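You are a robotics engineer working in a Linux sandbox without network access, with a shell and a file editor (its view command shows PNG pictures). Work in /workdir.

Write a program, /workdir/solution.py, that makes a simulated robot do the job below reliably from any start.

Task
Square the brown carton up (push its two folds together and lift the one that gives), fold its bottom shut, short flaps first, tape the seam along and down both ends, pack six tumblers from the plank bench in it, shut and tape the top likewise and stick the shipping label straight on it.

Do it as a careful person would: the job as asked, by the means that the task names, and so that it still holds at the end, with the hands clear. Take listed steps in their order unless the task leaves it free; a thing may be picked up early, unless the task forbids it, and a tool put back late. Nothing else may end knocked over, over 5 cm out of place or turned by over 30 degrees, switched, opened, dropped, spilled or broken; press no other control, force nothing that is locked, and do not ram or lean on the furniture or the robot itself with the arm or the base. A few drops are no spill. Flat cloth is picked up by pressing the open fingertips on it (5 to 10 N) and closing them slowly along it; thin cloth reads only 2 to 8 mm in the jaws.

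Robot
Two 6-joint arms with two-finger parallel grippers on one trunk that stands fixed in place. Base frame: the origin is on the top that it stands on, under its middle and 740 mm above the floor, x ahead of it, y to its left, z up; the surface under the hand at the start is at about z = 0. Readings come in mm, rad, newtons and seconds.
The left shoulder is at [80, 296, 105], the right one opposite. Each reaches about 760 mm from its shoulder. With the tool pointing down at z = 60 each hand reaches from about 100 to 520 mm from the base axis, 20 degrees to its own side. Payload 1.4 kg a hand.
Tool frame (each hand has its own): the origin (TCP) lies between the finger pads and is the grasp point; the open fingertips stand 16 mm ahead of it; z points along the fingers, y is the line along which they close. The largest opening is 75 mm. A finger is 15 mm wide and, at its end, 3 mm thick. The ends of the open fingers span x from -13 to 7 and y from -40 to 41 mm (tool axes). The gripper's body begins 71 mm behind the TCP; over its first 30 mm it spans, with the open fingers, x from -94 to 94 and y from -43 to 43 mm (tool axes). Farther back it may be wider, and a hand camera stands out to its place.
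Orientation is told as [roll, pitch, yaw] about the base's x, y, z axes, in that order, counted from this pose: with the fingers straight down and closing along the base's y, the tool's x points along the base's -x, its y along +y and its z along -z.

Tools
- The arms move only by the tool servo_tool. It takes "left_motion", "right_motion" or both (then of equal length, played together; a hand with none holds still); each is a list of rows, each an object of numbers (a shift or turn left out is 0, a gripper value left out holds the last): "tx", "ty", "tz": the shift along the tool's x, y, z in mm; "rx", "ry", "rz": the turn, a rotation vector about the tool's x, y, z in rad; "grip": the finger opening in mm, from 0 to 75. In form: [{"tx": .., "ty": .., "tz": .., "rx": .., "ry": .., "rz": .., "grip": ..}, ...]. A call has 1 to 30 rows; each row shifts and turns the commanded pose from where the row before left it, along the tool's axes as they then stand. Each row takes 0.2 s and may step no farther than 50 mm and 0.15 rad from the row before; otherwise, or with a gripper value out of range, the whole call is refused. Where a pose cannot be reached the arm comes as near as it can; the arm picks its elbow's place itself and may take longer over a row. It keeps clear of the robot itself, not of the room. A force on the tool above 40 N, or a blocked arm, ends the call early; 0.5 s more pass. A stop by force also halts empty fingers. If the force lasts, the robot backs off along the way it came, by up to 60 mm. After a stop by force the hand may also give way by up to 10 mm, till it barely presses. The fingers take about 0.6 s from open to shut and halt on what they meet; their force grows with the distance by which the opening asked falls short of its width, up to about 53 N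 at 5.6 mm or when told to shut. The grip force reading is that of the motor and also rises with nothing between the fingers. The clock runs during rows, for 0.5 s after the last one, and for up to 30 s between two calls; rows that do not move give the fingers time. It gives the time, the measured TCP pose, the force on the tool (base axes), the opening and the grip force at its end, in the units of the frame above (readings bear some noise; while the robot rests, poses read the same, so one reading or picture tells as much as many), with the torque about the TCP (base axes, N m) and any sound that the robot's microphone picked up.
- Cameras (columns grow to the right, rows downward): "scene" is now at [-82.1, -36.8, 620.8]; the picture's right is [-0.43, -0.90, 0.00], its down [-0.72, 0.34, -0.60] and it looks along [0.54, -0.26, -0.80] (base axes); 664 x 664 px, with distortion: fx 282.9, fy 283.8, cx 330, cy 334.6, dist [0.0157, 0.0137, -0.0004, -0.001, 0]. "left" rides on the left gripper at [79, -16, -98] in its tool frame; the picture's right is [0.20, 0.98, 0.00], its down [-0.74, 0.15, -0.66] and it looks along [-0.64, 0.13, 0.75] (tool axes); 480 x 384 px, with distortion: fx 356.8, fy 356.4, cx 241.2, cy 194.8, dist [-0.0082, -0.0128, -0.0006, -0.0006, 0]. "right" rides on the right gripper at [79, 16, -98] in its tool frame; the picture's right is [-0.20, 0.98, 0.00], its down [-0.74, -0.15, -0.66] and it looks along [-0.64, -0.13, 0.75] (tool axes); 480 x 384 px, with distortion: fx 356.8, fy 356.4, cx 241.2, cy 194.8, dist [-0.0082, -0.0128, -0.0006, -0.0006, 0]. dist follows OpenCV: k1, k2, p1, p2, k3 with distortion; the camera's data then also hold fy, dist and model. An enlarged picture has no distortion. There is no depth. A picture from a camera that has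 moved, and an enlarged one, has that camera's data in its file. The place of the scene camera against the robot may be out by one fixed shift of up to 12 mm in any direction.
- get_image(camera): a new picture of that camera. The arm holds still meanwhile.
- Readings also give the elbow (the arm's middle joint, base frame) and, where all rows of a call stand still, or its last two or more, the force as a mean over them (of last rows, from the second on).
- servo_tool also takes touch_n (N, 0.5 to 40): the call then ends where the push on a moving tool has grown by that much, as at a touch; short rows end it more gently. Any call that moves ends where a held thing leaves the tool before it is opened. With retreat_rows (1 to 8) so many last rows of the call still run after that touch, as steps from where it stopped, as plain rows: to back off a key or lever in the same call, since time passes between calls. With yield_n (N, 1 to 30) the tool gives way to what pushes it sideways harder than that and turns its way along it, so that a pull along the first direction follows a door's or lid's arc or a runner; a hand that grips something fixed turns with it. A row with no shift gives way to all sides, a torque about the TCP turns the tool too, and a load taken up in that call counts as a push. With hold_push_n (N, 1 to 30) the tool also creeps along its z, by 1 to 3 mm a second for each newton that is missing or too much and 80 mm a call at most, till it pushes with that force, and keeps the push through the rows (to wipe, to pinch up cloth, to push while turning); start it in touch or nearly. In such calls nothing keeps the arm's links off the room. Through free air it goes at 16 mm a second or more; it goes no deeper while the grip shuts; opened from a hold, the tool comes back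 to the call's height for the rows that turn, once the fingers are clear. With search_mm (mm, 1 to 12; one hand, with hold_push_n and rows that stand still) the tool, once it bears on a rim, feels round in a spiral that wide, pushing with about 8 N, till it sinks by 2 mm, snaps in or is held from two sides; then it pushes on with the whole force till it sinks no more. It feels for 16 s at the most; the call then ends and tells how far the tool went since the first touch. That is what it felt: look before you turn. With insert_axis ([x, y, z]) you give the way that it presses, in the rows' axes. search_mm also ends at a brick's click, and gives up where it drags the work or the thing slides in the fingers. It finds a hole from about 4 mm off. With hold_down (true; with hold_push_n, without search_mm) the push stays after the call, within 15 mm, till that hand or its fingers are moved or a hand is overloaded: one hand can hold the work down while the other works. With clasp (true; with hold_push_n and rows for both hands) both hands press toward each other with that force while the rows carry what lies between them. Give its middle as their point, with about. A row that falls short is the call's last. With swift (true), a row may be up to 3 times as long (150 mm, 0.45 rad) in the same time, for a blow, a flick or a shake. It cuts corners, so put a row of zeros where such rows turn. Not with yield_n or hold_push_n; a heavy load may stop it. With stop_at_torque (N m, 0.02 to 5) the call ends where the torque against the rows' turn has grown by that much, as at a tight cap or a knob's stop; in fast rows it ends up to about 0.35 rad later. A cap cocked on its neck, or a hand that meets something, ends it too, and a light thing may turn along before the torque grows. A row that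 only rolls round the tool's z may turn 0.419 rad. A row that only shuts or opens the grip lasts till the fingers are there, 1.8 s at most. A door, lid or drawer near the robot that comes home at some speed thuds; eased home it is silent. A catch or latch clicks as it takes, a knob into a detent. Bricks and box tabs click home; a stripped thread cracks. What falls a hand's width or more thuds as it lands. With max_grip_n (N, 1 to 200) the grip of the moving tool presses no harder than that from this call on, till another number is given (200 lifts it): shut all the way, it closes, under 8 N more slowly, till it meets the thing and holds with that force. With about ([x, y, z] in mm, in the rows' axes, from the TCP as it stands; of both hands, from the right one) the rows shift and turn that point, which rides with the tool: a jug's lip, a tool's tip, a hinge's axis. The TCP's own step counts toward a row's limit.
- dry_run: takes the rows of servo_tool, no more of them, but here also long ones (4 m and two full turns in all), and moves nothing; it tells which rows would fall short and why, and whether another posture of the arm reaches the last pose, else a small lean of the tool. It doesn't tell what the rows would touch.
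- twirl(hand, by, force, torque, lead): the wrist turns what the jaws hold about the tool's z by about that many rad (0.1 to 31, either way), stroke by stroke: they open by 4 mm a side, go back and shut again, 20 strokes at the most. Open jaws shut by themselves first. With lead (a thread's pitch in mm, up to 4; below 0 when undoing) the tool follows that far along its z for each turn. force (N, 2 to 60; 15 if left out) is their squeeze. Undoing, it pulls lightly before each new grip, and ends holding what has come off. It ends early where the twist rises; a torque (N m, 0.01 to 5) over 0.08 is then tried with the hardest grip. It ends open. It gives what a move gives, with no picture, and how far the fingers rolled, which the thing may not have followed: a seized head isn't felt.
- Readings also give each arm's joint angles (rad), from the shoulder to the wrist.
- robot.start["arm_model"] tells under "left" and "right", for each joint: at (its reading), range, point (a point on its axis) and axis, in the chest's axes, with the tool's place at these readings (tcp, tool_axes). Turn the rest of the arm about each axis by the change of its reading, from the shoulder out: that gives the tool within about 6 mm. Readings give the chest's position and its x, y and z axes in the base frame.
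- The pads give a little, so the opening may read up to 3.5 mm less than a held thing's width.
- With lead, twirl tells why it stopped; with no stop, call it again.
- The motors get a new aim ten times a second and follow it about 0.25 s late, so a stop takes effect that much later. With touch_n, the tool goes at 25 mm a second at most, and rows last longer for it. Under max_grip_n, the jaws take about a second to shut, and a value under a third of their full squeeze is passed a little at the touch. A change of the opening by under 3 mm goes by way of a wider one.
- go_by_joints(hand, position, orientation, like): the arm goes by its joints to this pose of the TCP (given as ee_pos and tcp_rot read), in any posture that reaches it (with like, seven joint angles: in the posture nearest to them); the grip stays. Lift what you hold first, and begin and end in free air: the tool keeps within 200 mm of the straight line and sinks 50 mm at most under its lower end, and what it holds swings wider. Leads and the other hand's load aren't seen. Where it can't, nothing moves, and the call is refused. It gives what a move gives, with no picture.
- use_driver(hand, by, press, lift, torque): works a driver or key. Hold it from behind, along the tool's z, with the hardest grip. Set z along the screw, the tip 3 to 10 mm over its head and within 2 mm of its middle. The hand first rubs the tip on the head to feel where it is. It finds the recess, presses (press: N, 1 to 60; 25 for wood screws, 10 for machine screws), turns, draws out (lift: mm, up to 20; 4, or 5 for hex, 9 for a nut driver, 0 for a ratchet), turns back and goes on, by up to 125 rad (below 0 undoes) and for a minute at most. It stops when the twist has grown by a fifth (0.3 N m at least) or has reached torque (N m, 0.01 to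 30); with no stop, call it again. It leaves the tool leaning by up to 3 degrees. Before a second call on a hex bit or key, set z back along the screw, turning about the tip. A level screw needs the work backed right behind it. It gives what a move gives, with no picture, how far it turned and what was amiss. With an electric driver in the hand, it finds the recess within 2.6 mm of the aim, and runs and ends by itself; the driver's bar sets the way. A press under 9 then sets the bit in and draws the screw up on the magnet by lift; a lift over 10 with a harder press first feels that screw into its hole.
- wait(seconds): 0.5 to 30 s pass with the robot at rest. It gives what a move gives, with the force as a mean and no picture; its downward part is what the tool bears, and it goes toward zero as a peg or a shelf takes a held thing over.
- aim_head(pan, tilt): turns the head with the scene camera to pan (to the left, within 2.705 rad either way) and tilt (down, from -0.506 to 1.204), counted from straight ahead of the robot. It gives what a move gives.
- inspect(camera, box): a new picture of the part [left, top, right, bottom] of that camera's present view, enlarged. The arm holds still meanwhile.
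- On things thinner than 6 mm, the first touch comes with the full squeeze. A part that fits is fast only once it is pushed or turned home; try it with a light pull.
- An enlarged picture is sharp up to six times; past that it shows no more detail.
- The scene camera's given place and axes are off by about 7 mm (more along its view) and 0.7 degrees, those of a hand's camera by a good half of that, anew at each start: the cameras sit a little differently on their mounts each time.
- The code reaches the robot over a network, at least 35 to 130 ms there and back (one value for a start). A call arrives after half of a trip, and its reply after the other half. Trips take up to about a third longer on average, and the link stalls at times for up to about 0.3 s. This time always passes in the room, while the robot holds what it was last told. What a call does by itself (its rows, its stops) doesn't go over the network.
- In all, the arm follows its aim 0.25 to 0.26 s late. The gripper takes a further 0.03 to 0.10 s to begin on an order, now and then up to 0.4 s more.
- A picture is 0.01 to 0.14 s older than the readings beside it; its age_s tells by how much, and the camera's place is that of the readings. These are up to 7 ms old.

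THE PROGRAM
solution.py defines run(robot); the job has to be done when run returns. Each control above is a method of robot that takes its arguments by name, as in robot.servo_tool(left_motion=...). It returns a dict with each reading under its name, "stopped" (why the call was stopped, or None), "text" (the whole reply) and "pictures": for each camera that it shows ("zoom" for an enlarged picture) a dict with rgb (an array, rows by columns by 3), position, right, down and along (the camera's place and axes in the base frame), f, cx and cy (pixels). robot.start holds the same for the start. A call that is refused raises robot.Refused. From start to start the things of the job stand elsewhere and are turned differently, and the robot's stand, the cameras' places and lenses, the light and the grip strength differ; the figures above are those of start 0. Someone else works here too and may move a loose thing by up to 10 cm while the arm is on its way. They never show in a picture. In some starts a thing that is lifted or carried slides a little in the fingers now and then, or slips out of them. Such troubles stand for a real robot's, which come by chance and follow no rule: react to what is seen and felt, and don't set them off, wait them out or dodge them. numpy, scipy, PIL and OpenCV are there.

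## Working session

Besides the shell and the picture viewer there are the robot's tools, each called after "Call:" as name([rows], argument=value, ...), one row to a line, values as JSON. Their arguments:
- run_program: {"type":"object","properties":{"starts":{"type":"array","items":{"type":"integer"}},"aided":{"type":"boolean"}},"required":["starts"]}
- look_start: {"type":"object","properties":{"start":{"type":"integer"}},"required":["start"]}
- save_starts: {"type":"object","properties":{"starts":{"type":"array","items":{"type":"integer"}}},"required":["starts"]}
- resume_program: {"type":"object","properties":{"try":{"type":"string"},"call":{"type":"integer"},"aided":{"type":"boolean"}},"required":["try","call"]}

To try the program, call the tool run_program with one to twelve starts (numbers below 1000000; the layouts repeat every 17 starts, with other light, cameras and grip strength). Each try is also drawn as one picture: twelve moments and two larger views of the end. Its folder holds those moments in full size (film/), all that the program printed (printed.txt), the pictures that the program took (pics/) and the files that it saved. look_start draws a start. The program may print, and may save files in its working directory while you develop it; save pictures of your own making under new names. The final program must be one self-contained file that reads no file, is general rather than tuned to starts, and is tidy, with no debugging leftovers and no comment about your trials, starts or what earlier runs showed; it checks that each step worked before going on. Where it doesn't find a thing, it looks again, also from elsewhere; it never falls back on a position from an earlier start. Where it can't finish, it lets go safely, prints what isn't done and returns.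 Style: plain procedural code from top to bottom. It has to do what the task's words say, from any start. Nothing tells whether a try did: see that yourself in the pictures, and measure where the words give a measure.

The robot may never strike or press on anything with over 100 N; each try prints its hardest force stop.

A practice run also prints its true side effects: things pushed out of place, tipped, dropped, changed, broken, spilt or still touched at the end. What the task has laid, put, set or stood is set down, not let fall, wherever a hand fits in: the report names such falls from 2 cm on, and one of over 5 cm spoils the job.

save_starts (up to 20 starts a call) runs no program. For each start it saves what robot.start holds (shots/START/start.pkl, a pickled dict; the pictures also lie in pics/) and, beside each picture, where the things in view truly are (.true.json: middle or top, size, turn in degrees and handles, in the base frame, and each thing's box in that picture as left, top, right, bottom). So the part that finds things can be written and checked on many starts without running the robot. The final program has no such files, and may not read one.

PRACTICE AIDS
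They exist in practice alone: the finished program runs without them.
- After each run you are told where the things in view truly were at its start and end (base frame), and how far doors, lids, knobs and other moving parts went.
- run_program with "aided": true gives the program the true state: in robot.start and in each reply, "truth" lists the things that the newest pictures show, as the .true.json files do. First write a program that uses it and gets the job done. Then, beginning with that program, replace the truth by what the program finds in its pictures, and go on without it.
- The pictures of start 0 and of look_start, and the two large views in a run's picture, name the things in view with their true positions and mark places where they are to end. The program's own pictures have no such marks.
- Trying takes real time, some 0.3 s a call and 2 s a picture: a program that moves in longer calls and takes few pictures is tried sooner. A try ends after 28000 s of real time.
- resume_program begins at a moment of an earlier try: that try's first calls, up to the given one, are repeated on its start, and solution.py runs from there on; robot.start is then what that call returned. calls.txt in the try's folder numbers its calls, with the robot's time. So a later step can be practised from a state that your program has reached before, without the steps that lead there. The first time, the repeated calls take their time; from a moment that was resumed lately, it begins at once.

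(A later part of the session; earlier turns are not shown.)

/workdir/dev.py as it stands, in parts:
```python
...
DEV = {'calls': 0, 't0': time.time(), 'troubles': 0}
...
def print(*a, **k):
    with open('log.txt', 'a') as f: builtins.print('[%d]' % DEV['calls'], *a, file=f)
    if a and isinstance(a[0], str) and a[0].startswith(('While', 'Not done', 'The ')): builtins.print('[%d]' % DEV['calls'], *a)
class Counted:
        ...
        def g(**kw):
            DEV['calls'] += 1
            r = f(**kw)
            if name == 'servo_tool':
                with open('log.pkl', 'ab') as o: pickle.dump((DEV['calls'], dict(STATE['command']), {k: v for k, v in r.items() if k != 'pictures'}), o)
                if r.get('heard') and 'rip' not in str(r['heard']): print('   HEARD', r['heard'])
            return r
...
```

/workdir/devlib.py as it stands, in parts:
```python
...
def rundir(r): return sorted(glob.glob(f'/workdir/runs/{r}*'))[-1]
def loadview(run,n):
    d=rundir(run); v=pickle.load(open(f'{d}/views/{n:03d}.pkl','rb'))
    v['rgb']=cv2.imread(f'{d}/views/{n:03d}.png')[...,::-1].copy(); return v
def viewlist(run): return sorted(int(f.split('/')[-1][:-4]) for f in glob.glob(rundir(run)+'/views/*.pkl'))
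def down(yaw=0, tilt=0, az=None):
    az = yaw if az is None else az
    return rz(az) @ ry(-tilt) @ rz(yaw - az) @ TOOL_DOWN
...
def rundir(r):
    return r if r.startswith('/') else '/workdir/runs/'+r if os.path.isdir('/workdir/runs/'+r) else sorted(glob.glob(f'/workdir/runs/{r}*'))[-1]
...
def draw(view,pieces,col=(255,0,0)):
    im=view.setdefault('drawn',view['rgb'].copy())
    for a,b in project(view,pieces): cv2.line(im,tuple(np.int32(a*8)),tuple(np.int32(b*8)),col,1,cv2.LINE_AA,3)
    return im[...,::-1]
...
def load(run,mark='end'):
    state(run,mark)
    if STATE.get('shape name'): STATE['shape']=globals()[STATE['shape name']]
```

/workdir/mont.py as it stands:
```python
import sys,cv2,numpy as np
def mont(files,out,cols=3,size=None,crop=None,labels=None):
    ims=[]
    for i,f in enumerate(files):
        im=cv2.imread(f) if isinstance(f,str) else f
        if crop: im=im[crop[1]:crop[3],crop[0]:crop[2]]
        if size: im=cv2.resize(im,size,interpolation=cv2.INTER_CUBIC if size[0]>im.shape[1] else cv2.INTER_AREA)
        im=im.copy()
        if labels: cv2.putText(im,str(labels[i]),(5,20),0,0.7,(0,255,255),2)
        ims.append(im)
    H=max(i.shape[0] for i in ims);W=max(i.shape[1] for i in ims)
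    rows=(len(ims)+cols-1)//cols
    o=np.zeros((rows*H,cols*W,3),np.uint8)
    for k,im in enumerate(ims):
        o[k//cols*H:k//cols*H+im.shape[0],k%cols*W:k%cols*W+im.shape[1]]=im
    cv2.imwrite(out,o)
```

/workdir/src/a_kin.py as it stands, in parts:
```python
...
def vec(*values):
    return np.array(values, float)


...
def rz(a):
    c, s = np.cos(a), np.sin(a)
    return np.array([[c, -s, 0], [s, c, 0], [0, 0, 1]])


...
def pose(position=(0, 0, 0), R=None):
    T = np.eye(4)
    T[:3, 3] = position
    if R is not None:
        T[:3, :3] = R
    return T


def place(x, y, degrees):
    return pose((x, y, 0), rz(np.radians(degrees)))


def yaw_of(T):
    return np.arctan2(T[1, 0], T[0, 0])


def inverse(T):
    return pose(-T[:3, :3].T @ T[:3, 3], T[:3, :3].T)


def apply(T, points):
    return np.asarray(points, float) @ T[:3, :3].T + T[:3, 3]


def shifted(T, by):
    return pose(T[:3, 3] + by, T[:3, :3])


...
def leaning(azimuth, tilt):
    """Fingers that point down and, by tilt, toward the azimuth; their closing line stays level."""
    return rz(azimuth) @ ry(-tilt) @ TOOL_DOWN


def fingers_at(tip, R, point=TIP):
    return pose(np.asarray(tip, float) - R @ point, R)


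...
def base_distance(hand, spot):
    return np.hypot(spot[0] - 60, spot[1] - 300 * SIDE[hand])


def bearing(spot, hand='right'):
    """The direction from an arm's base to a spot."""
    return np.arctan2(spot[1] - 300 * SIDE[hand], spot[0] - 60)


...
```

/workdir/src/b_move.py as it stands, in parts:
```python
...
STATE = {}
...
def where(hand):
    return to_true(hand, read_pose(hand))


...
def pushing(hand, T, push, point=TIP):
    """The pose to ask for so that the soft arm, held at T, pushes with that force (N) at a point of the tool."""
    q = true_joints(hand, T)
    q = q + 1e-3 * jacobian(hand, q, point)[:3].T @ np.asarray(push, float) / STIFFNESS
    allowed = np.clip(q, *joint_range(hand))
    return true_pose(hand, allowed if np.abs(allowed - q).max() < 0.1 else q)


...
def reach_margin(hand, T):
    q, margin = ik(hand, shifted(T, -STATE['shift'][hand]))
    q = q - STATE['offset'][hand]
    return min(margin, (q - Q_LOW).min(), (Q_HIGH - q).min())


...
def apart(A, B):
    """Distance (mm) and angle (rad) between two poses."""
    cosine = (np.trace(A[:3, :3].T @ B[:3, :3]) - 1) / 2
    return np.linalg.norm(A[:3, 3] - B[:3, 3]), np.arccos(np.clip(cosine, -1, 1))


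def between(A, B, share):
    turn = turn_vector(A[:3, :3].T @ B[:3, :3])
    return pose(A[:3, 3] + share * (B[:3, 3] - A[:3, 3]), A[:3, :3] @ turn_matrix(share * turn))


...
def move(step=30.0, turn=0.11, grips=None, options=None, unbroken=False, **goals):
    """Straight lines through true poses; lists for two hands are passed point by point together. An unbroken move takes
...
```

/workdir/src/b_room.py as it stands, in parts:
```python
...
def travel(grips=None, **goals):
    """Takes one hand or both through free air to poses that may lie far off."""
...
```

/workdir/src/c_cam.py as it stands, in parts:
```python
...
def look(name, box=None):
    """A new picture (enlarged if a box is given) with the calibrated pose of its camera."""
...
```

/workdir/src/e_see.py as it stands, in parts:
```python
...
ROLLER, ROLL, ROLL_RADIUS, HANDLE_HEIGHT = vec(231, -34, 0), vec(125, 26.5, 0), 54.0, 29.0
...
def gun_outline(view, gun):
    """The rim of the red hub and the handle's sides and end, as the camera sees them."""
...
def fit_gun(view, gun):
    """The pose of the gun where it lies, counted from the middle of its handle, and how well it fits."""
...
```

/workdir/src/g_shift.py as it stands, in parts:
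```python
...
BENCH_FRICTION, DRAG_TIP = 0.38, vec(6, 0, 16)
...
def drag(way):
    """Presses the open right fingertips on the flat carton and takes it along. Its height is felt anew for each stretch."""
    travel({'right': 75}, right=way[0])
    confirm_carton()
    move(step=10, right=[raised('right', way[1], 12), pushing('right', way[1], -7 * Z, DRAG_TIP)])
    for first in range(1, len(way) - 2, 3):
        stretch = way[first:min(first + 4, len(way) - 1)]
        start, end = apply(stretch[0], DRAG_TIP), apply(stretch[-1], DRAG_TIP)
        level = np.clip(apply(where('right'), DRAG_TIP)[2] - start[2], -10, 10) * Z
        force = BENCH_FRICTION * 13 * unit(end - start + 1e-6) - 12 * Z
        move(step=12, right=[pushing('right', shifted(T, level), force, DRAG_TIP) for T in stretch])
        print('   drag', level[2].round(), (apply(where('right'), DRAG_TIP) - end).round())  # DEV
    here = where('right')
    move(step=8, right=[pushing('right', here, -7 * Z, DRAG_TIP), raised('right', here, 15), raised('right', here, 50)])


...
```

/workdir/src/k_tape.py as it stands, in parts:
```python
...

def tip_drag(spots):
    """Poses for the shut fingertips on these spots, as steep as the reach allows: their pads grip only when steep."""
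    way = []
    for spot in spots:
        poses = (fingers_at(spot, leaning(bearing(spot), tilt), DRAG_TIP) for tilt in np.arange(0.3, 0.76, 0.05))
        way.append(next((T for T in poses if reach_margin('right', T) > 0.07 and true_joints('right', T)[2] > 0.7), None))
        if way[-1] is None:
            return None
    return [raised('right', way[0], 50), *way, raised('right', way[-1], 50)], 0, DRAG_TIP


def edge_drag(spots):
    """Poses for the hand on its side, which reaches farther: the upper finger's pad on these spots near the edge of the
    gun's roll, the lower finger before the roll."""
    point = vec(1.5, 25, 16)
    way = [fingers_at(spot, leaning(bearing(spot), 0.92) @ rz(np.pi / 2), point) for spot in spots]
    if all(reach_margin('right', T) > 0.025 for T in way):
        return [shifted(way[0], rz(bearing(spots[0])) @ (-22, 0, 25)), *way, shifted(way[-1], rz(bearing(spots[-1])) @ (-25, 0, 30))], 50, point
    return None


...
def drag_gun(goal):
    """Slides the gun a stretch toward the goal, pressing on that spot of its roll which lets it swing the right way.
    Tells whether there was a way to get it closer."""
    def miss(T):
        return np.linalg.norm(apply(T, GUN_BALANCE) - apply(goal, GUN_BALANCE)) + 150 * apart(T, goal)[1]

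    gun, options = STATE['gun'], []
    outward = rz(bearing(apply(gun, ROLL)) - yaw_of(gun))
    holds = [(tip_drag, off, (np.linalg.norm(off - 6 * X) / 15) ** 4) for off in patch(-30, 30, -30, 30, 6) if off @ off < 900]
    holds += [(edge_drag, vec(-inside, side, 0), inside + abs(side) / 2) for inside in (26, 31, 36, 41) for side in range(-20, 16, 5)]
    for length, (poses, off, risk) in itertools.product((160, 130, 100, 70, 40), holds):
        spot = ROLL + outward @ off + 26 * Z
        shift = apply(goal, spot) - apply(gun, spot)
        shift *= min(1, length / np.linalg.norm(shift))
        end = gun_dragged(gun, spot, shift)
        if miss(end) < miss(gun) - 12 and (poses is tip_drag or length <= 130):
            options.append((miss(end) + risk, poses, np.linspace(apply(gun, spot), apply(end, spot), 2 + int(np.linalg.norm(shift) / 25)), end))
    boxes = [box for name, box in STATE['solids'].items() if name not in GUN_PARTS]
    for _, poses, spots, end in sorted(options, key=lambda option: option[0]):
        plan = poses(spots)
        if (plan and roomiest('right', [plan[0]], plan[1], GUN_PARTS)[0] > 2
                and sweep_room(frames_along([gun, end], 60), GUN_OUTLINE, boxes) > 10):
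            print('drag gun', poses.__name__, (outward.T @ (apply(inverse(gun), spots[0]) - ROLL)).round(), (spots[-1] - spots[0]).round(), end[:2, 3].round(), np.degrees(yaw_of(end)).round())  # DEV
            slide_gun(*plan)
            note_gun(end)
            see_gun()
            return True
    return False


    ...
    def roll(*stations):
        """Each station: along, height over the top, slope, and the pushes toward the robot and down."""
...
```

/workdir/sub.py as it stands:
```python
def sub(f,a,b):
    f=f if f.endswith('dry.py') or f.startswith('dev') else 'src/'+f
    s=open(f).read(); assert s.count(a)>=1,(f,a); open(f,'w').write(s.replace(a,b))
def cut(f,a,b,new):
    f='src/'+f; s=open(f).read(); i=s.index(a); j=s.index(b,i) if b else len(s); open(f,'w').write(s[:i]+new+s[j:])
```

Call:
run_program(starts=[131,131], aided=true)

```text
start 131: the program ran to its end; ended at 204 s after 120 calls; force stops 0; side effects: none; picture: runs/101_start131/film.png
truly, at the start (base frame, mm): brown carton middle [316.0, -478.0, 2.0], turned -26.0 degrees; tumbler middle [398.0, -177.0, 29.0], turned -14.0 degrees; brown carton inside top [299.0, -513.0, 74.0], turned -26.0 degrees; tumbler middle [376.0, -321.0, 29.0], turned -38.0 degrees; tumbler middle [297.0, -277.0, 29.0], turned -58.0 degrees; tumbler middle [450.0, -280.0, 29.0], turned -43.0 degrees; tumbler middle [309.0, -126.0, 29.0], turned -40.0 degrees; tumbler middle [236.0, -200.0, 29.0], turned -49.0 degrees; shipping label middle [552.0, -396.0, 75.0], turned -18.0 degrees; brown carton left bottom flap middle [256.0, -535.0, 8.0], turned to 0.0 degrees (shut 90.0, open 0.0); brown carton front bottom flap middle [281.0, -551.0, 2.0], turned to 0.0 degrees (shut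 90.0, open 0.0); brown carton left wall middle [289.0, -465.0, 8.0], turned to 2.0 degrees (shut 90.0, open 0.0); brown carton back bottom flap middle [407.0, -611.0, 11.0], turned to 0.0 degrees (shut 90.0, open 0.0); brown carton left top flap middle [323.0, -395.0, 8.0], turned to 0.0 degrees (shut 90.0, open 0.0); brown carton back wall middle [443.0, -538.0, 11.0], turned to 178.0 degrees (shut 90.0, open 0.0); brown carton front top flap middle [351.0, -404.0, 2.0], turned to 0.0 degrees (shut 90.0, open 0.0)
truly, at the end (base frame, mm): brown carton middle [291.0, -452.0, 2.0], turned -29.0 degrees; tumbler middle [398.0, -177.0, 29.0], turned -14.0 degrees; brown carton inside top [272.0, -486.0, 74.0], turned -29.0 degrees; tumbler middle [376.0, -321.0, 29.0], turned -38.0 degrees; tumbler middle [297.0, -277.0, 29.0], turned -58.0 degrees; tumbler middle [450.0, -280.0, 29.0], turned -43.0 degrees; tumbler middle [309.0, -126.0, 29.0], turned -40.0 degrees; tumbler middle [236.0, -200.0, 29.0], turned -49.0 degrees; shipping label middle [552.0, -396.0, 75.0], turned -18.0 degrees
truly, parts that move: brown carton left bottom flap turns from 90 (shut) to 0 (open) degrees: 0 at the start, 0 to 0 on the way, 0 at the end; brown carton front bottom flap turns from 90 (shut) to 0 (open) degrees: 0 at the start, 0 to 0 on the way, 0 at the end; brown carton left wall turns from 90 (shut) to 0 (open) degrees: 2 at the start, 2 to 2 on the way, 2 at the end; brown carton back bottom flap turns from 90 (shut) to 0 (open) degrees: 0 at the start, 0 to 0.3 on the way, 0.3 at the end; brown carton left top flap turns from 90 (shut) to 0 (open) degrees: 0 at the start, 0 to 0 on the way, 0 at the end; brown carton back wall turns from 90 (shut) to 0 (open) degrees: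 178 at the start, 178 to 178 on the way, 178 at the end; brown carton front top flap turns from 90 (shut) to 0 (open) degrees: 0 at the start, 0 to 0 on the way, 0 at the end; brown carton back top flap turns from 90 (shut) to 0 (open) degrees: 0 at the start, 0 to 0 on the way, 0 at the end
(0.92, 50, 26, 8, 1, 30) dist 755 tilt 0.92 want 80 got 61 raw -16.0 [-2.  5. -8.] 29
(0.92, 50, 26, 11, 1, 30) dist 694 tilt 0.92 want 80 got 32 raw -14.0 [ -5.   6. -14.] 22
(0.92, 50, 26, 8, 1, 30) dist 662 tilt 0.92 want -43 got -24 raw -13.0 [-4. -0. -4.] 23
(1.15, 40, 37, 8, 1, 30) dist 686 tilt 1.15 want 80 got -3 raw -28.0 [ -3.   3. -15.] 22
(0.7, 50, 22, 8, 1, 30) dist 689 tilt 0.7 want 80 got 44 raw -14.0 [-10.  11. -24.] 15
(0.92, 50, 26, 8, 1, 30) dist 645 tilt 0.92 want -60 got -40 raw -12.0 [-4. -1. -4.] 20
(1.05, 44, 32, 11, 0.5, 15) dist 686 tilt 1.05 want 80 got -5 raw -15.0 [ -7.   4. -14.] 19
calls 120 clock 204 real 204
```

```bash
cd /workdir; python3 - <<'EOF'
from devlib import *
r='101_start131'
vs=[(c,v) for c,v in ((c,loadview(r,c)) for c in viewlist(r) if c>57) if v['name']=='right']
print([c for c,v in vs])
ims=[v['rgb'][...,::-1] for c,v in vs]
cv2.imwrite('v/a.png',np.vstack([np.hstack([ims[k] for k in (0,2,8,12)]),np.hstack([ims[k+1] for k in (0,2,8,12)])]))
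load(r)
for d in range(600,780,15):
    s=vec(60,-300,55)+d*rz(-0.56)[:,0]
    a=next((t for t in np.arange(0,1.4,0.02) if reach_margin('right',fingers_at(s,leaning(bearing(s),t)@rz(np.pi/2),vec(1.5,25,16)))>0.025),None)
    a2=next((t for t in np.arange(0,1.4,0.02) if reach_margin('right',fingers_at(s,leaning(bearing(s),t)@rz(np.pi/2),vec(1.5,37.5,16)))>0.025),None)
    b=next((t for t in np.arange(0,1.4,0.02) if reach_margin('right',fingers_at(s,leaning(bearing(s),t),DRAG_TIP))>0.025),None)
    c=next((t for t in np.arange(0,1.6,0.02) if reach_margin('right',pose(s-26*Z,leaning(bearing(s),t)@rz(np.pi/2)))>0.025),None)
    print(d,a,a2,b,tip_drag([s]) is not None,'pinch',c)
for r in sorted(glob.glob('runs/100_*')):
    load(r[5:]); g=STATE['homes']['gun']; print(r,[round(base_distance('right',apply(g,p))) for p in (-55*X,0*X,30*X,ROLL)],round(np.degrees(yaw_of(g)-bearing(g[:3,3]))))
EOF
```

```text
[60, 62, 69, 71, 78, 80, 87, 89, 96, 98, 105, 107, 114, 116]
600 0.3 0.26 0.6 True pinch 0.38
615 0.36 0.32 0.64 True pinch 0.44
630 0.42 0.36 0.7000000000000001 True pinch 0.5
645 0.48 0.42 0.76 False pinch 0.56
660 0.54 0.48 0.8 False pinch 0.62
675 0.58 0.54 0.86 False pinch 0.68
690 0.64 0.6 0.92 False pinch 0.76
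705 0.72 0.66 0.98 False pinch 0.8200000000000001
720 0.78 0.72 1.04 False pinch 0.9
735 0.86 0.8 1.12 False pinch 1.0
750 0.9400000000000001 0.88 1.2 False pinch 1.1
765 1.02 0.98 1.28 False pinch 1.24
runs/100_start1 [164, 186, 203, 258] 59
runs/100_start120 [163, 185, 203, 258] 58
runs/100_start121 [246, 232, 230, 224] 98
runs/100_start122 [574, 573, 575, 565] 88
runs/100_start123 [669, 669, 671, 661] 87
runs/100_start124 [674, 674, 676, 665] 88
runs/100_start125 [574, 589, 599, 616] 72
runs/100_start126 [771, 771, 773, 759] 88
runs/100_start128 [151, 156, 167, 208] 74
runs/100_start129 [197, 215, 230, 276] 64
runs/100_start131 [726, 739, 747, 758] 74
runs/100_start133 [673, 673, 675, 663] 88
```

View /workdir/v/a.png

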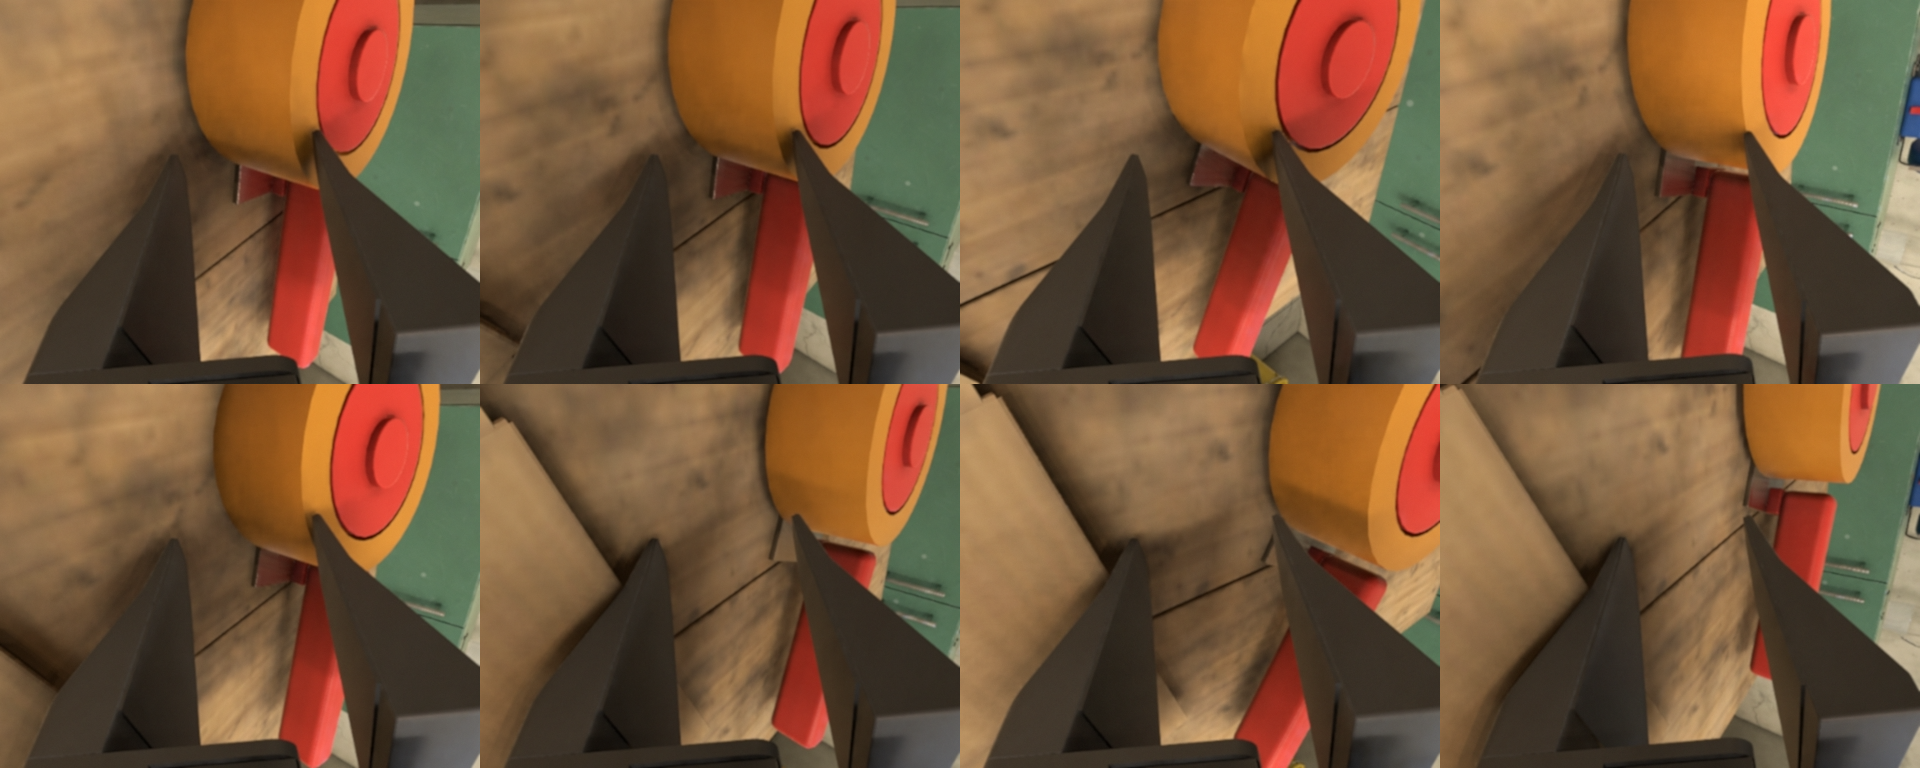

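```bash
cd /workdir; cat > t3.py <<'EOF'
from devlib import *
import re
r='101_start131'; load(r)
G=[(int(n),place(*map(float,xy.split()),float(yaw))@pose(29*Z)) for n,xy,yaw in re.findall(r'\[(\d+)\] gun \[(.*?)\] (\S+) ',open(rundir(r)+'/log.txt').read())]
ims=[]
for c in (60,69,78,96,105,114):
    v=loadview(r,c); gun=[g for n,g in G if n<c][-1]
    tip=apply(v['hands']['right'],vec(1.5,v['gaps']['right']/2,16))
    gun=shifted(gun,(tip[2]-54)*Z)
    seen,share=fit_gun(v,gun); out=rz(bearing(tip))
    print(c,share.round(2),'off',(apply(seen,ROLL)-apply(gun,ROLL))@out,'tip-seen',(tip-apply(seen,ROLL))@out,'tip-exp',(tip-apply(gun,ROLL))@out,np.degrees(apart(seen,gun)[1]).round(1))
    P=gun_outline(v,seen); ims.append(draw(v,np.stack([P,P+1],1),(0,255,255)))
cv2.imwrite('v/a.png',np.hstack(ims[:4]))
EOF
python3 t3.py
```

```text
60 0.57 off [10.11  4.37  0.  ] tip-seen [-44.47  -8.84  25.  ] tip-exp [-34.36  -4.47  25.  ] 0.6
69 0.58 off [11.65  4.93  0.  ] tip-seen [-46.33 -11.03  25.  ] tip-exp [-34.69  -6.09  25.  ] 0.3
78 0.6 off [10.2   3.43  0.  ] tip-seen [-42.9  -23.76  25.  ] tip-exp [-32.7  -20.33  25.  ] 0.3
96 0.62 off [7.57 6.2  0.  ] tip-seen [-41.81 -14.11  25.  ] tip-exp [-34.25  -7.91  25.  ] 1.6
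105 0.66 off [7.5  6.02 0.  ] tip-seen [-41.41 -26.97  25.  ] tip-exp [-33.9  -20.95  25.  ] 1.5
114 0.58 off [17.28  2.61  0.  ] tip-seen [-58.67  -8.51  25.  ] tip-exp [-41.39  -5.9   25.  ] 0.5
```

View /workdir/v/a.png

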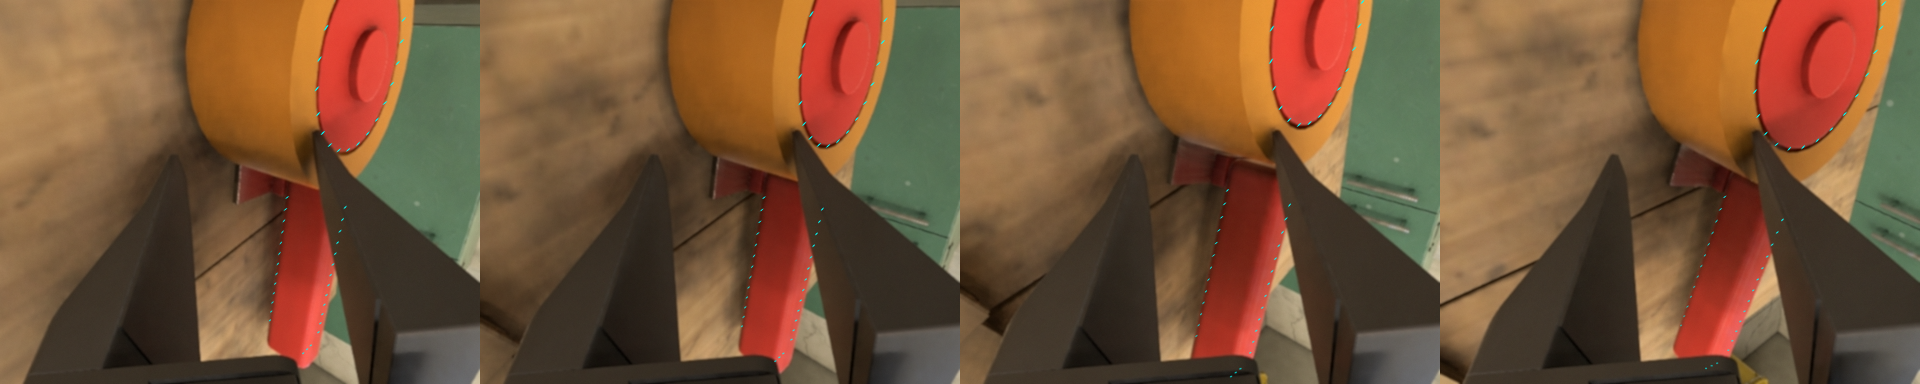

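```bash
cd /workdir; python3 - <<'EOF'
from sub import sub, cut
cut('k_tape.py','def tip_drag','    way = []','''def tip_drag(spots, _):
    """Poses for the shut fingertips on these spots, as steep as the reach allows: their pads grip only when steep."""
''')
cut('k_tape.py','def edge_drag','    stretch = ','''def edge_drag(spots, short):
    """Poses for the hand on its side, which reaches farther: the upper finger's pad on these spots, that short of the
    roll's middle, the lower finger before the roll."""
    before = max(31, 63 - short)
    point = vec(1.5, np.hypot(before, 39) / 2, 16)
    way = [fingers_at(spot, leaning(bearing(spot), np.arctan2(39, before)) @ rz(np.pi / 2), point) for spot in spots]
    if all(reach_margin('right', T) > 0.025 for T in way):
        ends = [shifted(way[k], rz(bearing(spots[k])) @ (-24, 0, 27)) for k in (0, -1)]
        return [ends[0], *way, ends[1]], 2 * point[1], point
    return None


def touch_gun(way, point):
    """Sets a point of the hand lightly on the gun, and gives how much higher than expected that reads."""
    move(step=10, right=[between(way[1], way[0], 0.3), pushing('right', way[1], -3 * Z, point)])
    return apply(where('right'), point)[2] - apply(way[1], point)[2]


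def slide_gun(way, opening, point):
    """Presses a point of the hand on the gun and takes it along, in one go that begins and ends with a light touch. Near
    the edge of the roll, the hand's camera first checks where it has come down."""
    travel({'right': opening}, right=way[0])
    level = touch_gun(way, point)
    if opening:
        seen, share = fit_gun(look('right'), shifted(STATE['gun'], level * Z))
        off = (apply(seen @ inverse(STATE['gun']) @ way[1], point) - apply(where('right'), point)) * [1, 1, 0]
        print('   landed', off.round(), round(share, 2), round(level))  # DEV
        if share > 0.3 and 5 < np.linalg.norm(off) < 30:
            way = [shifted(T, off) for T in way]
            level = touch_gun(way, point)
    level = np.clip(level, -12, 10) * Z
''')
sub('k_tape.py','''inside + abs(side) / 2) for inside in (26, 31, 36, 41) for side''','''12 + short / 2 + abs(side) / 2) for short in (10, 20, 31, 37) for side''')
sub('k_tape.py','vec(-inside, side, 0)','vec(-short, side, 0)')
sub('k_tape.py','''            options.append((miss(end) + risk, poses, np.linspace(apply(gun, spot), apply(end, spot), 2 + int(np.linalg.norm(shift) / 25)), end))''',
'''            spots = np.linspace(apply(gun, spot), apply(end, spot), 2 + int(np.linalg.norm(shift) / 25))
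            options.append((miss(end) + risk, poses, spots, -off[0], end))''')
sub('k_tape.py','''    for _, poses, spots, end in sorted(options, key=lambda option: option[0]):
        plan = poses(spots)''','''    for _, poses, spots, short, end in sorted(options, key=lambda option: option[0]):
        plan = poses(spots, short)''')
EOF
cat src/g_shift.py
```

```text
# ---------------------------------------------------------------- shifting things over the bench

BENCH_FRICTION, DRAG_TIP = 0.38, vec(6, 0, 16)
ASKEW = 5  # the open carton is clasped that far off its middle, so that the squeeze holds it open
WORK_ZONE = [solid(np.eye(4), (30, far), across, (0, 250)) for far, across in ((358, (-55, 30)), (335, (-130, 130)), (315, (-300, 320)))]
FEEDER_GRIPS = {'left': 0, 'right': 66}  # the aims of two hands that press hard overlap, so they must interlock
FEEDER_OUTLINE = np.vstack([pieces_of(loop(rectangle(-26, 92, -60, 60, -40)))[:, 0], rectangle(-50, 0, -38, 38, 0)])


def frames_along(stations, spacing):
    frames = [stations[0]]
    for A, B in zip(stations, stations[1:]):
        count = max(1, int(np.ceil(max(np.divide(apart(A, B), (spacing, spacing / 200))))))
        frames += [between(A, B, (k + 1) / count) for k in range(count)]
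    return frames


def sweep_room(frames, outline, boxes):
    """How far a thing stays from these boxes on its way. What it stands close to at first only must not get closer."""
    margin = np.inf
    for box in boxes:
        distances = [solid_distance(apply(T, outline), box).min() for T in frames]
        margin = min(margin, min(distances) + max(0, 22 - distances[0]))
    return margin


def drag_poses(frames, spots):
    """The roomiest way for both right fingertips to stay on one of these spots of the flat carton while it passes the
    frames. They turn a little farther, since the carton's turn trails theirs."""
    def ways():
        for spot, turn in itertools.product(np.array(spots), np.radians([0, 30, -30, 60, -60, 90, -90])):
            outward = [bearing(apply(T, spot)) - yaw_of(T) for T in (frames[0], frames[-1])]
            azimuth = outward[0] + wrap(outward[1] - outward[0]) / 2 + turn
            beyond = frames[-1] @ pose(spot, rz(np.clip(wrap(yaw_of(frames[-1]) - yaw_of(frames[0])), -0.13, 0.13))) @ pose(-spot)
            tilted = ((T @ fingers_at(spot, leaning(azimuth, tilt), DRAG_TIP) for tilt in np.arange(0, 1.11, 0.05))
                      for T in frames[:-1] + [beyond])
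            way = [next((T for T in poses if reach_margin('right', T) > 0.07), None) for poses in map(list, tilted)]
            if all(T is not None for T in way):
                yield [raised('right', way[0], 50), *way, raised('right', way[-1], 50)]

    return roomiest('right', ways(), 75, ['carton'], ample=18)


def drag(way):
    """Presses the open right fingertips on the flat carton and takes it along. Its height is felt anew for each stretch."""
    travel({'right': 75}, right=way[0])
    confirm_carton()
    move(step=10, right=[raised('right', way[1], 12), pushing('right', way[1], -7 * Z, DRAG_TIP)])
    for first in range(1, len(way) - 2, 3):
        stretch = way[first:min(first + 4, len(way) - 1)]
        start, end = apply(stretch[0], DRAG_TIP), apply(stretch[-1], DRAG_TIP)
        level = np.clip(apply(where('right'), DRAG_TIP)[2] - start[2], -10, 10) * Z
        force = BENCH_FRICTION * 13 * unit(end - start + 1e-6) - 12 * Z
        move(step=12, right=[pushing('right', shifted(T, level), force, DRAG_TIP) for T in stretch])
        print('   drag', level[2].round(), (apply(where('right'), DRAG_TIP) - end).round())  # DEV
    here = where('right')
    move(step=8, right=[pushing('right', here, -7 * Z, DRAG_TIP), raised('right', here, 15), raised('right', here, 50)])


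def carry_poses(hand, start, goal, spot, opening, ignore, steepest=0.75):
    """Poses for clasping a spot of the wall on the hand's side, from one place to another."""
    def at(frame, out, lean):
        return frame @ on_wall(spot + SIDE[hand] * out * Y, -SIDE[hand] * Y, 0 * Z, lean)

    return roomiest(hand, ([raised(hand, at(start, 25, lean), up), at(start, 14, lean), at(start, 0, lean),
                            at(goal, 0, lean), at(goal, 16, lean), raised(hand, at(goal, 25, lean), 70)]
                           for up in (70, 35) for lean in (0.65, 0.5, 0.75, 0.35, 0.95, 1.1) if lean <= steepest), opening, ignore, ample=14)


def carry(poses, start, goal, grips, squeeze, pull, lift, confirm):
    """Clasps a thing between both hands and takes it from one place to another."""
    def clasped(hand, k, frame, up, force):
        return pushing(hand, shifted(poses[hand][k], up * Z), force - squeeze * SIDE[hand] * frame[:3, 1])

    force = pull * unit(goal[:3, 3] - start[:3, 3] + 1e-6)
    travel(grips, **{h: poses[h][0] for h in SIDE})
    confirm()
    move(step=20, **{h: poses[h][1] for h in SIDE})
    ways = {h: [poses[h][2], clasped(h, 2, start, 0, 0), clasped(h, 2, start, lift, force),
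                clasped(h, 3, goal, lift, force), clasped(h, 3, goal, 0, 0), poses[h][3], poses[h][4]] for h in SIDE}
    move(step=8, unbroken=squeeze > 10, **ways)
    move(step=20, **{h: poses[h][5] for h in SIDE})


def carton_clasp(goal):
    """Where the carton is clasped to take it to the goal: the margin, each hand's poses, and the two frames."""
    start, shape = STATE['carton'], STATE['shape']
    crosswise = abs(start[1, 0]) > 0.8
    turn = place(0, 0, -90 * np.sign(start[1, 0]) if crosswise else 0)
    across = (104 if crosswise else 74) * Y - ASKEW * ((shape is TUBE) * Z + (shape is STANDING) * X)
    options = []
    for ahead in (0, 8, 16):
        spot = vec(ahead, 0, max(55, shape['height']))
        plans = {h: carry_poses(h, start @ turn, goal @ turn, spot + SIDE[h] * across, 45, ['carton']) for h in SIDE}
        options.append((min(plan[0] for plan in plans.values()), {h: plans[h][1] for h in SIDE}, start @ turn, goal @ turn))
        if options[-1][0] > 5 or shape is not TUBE:
            break
    return max(options, key=lambda option: option[0])


def carrying_room(goal):
    """The least margin of the hands and of the shut carton on its way to the goal."""
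    outline = pieces_of(loop(rectangle(-104, 104, -74, 74, 73)))[:, 0]
    boxes = [box for name, box in STATE['solids'].items() if name != 'carton']
    return min(carton_clasp(goal)[0] + 8, sweep_room(frames_along([STATE['carton'], goal], 50), outline, boxes))


def bring_carton(goal, within=8.0):
    """Carries the carton to the goal unless it stands close enough to it."""
    for tried in range(4):
        distance, angle = apart(STATE['carton'], goal)
        if max(distance, 130 * angle) < within * (1, 1, 2, 2.5)[tried]:
            return
        margin, poses, start, end = carton_clasp(goal)
        print('carry', round(distance), round(np.degrees(angle)), 'margin', round(margin))  # DEV
        if margin < -20 or tried == 3:
            raise Trouble('the carton cannot be brought to its place')
        loaded = len(STATE['packed']) / 6
        carry(poses, start, end, dict.fromkeys(SIDE, 45), 5 + 3 * loaded, loaded, 8, confirm_carton)
        see_carton((goal, STATE['shape']))


def feeder_clasp(goal, ignore=()):
    start, end = (T @ pose((41, 0, -LABEL_HEIGHT)) for T in (STATE['label'], goal))
    plans = {h: carry_poses(h, start, end, vec(0, 60 * SIDE[h], 35), FEEDER_GRIPS[h], ['feeder', 'label', *ignore], 1.1) for h in SIDE}
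    return min(plan[0] for plan in plans.values()), {h: plans[h][1] for h in SIDE}, start, end


def feeder_berth():
    """The nearest place for the feeder outside the work zone."""
    label, best = STATE['label'], (-np.inf, None)
    boxes = [STATE['solids'][name] for name in ('wall', 'leaflet', 'gun')]
    for shift in sorted([0 * Z, *level_grid(-10, 200, -200, 200, 10).reshape(-1, 3)], key=np.linalg.norm):
        goal = shifted(label, shift)
        if min(solid_distance(apply(goal, FEEDER_OUTLINE), zone).min() for zone in WORK_ZONE) > (8 if shift.any() else -3):
            if not shift.any():
                return label
            margin = sweep_room(frames_along([label, goal], 30), FEEDER_OUTLINE, boxes)
            margin = min(margin, feeder_clasp(goal, STATE['tumblers'])[0] if margin > best[0] else margin)
            best = max(best, (margin, goal), key=lambda option: option[0])
            if margin > 12:
                break
    print('berth', best[0], best[1][:2, 3] - label[:2, 3])  # DEV
    if best[0] < 0:
        raise Trouble('there is no place to slide the label feeder to')
    return best[1]


def slide_feeder(goal, confirm):
    margin, poses, start, end = feeder_clasp(goal)
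    print('slide feeder', margin)  # DEV
    if margin < -5:
        raise Trouble('the hands have no room beside the label feeder')
    carry(poses, start, end, FEEDER_GRIPS, 15, 7, 0, confirm)
    note_label(goal)
    park('left', 'right')
```

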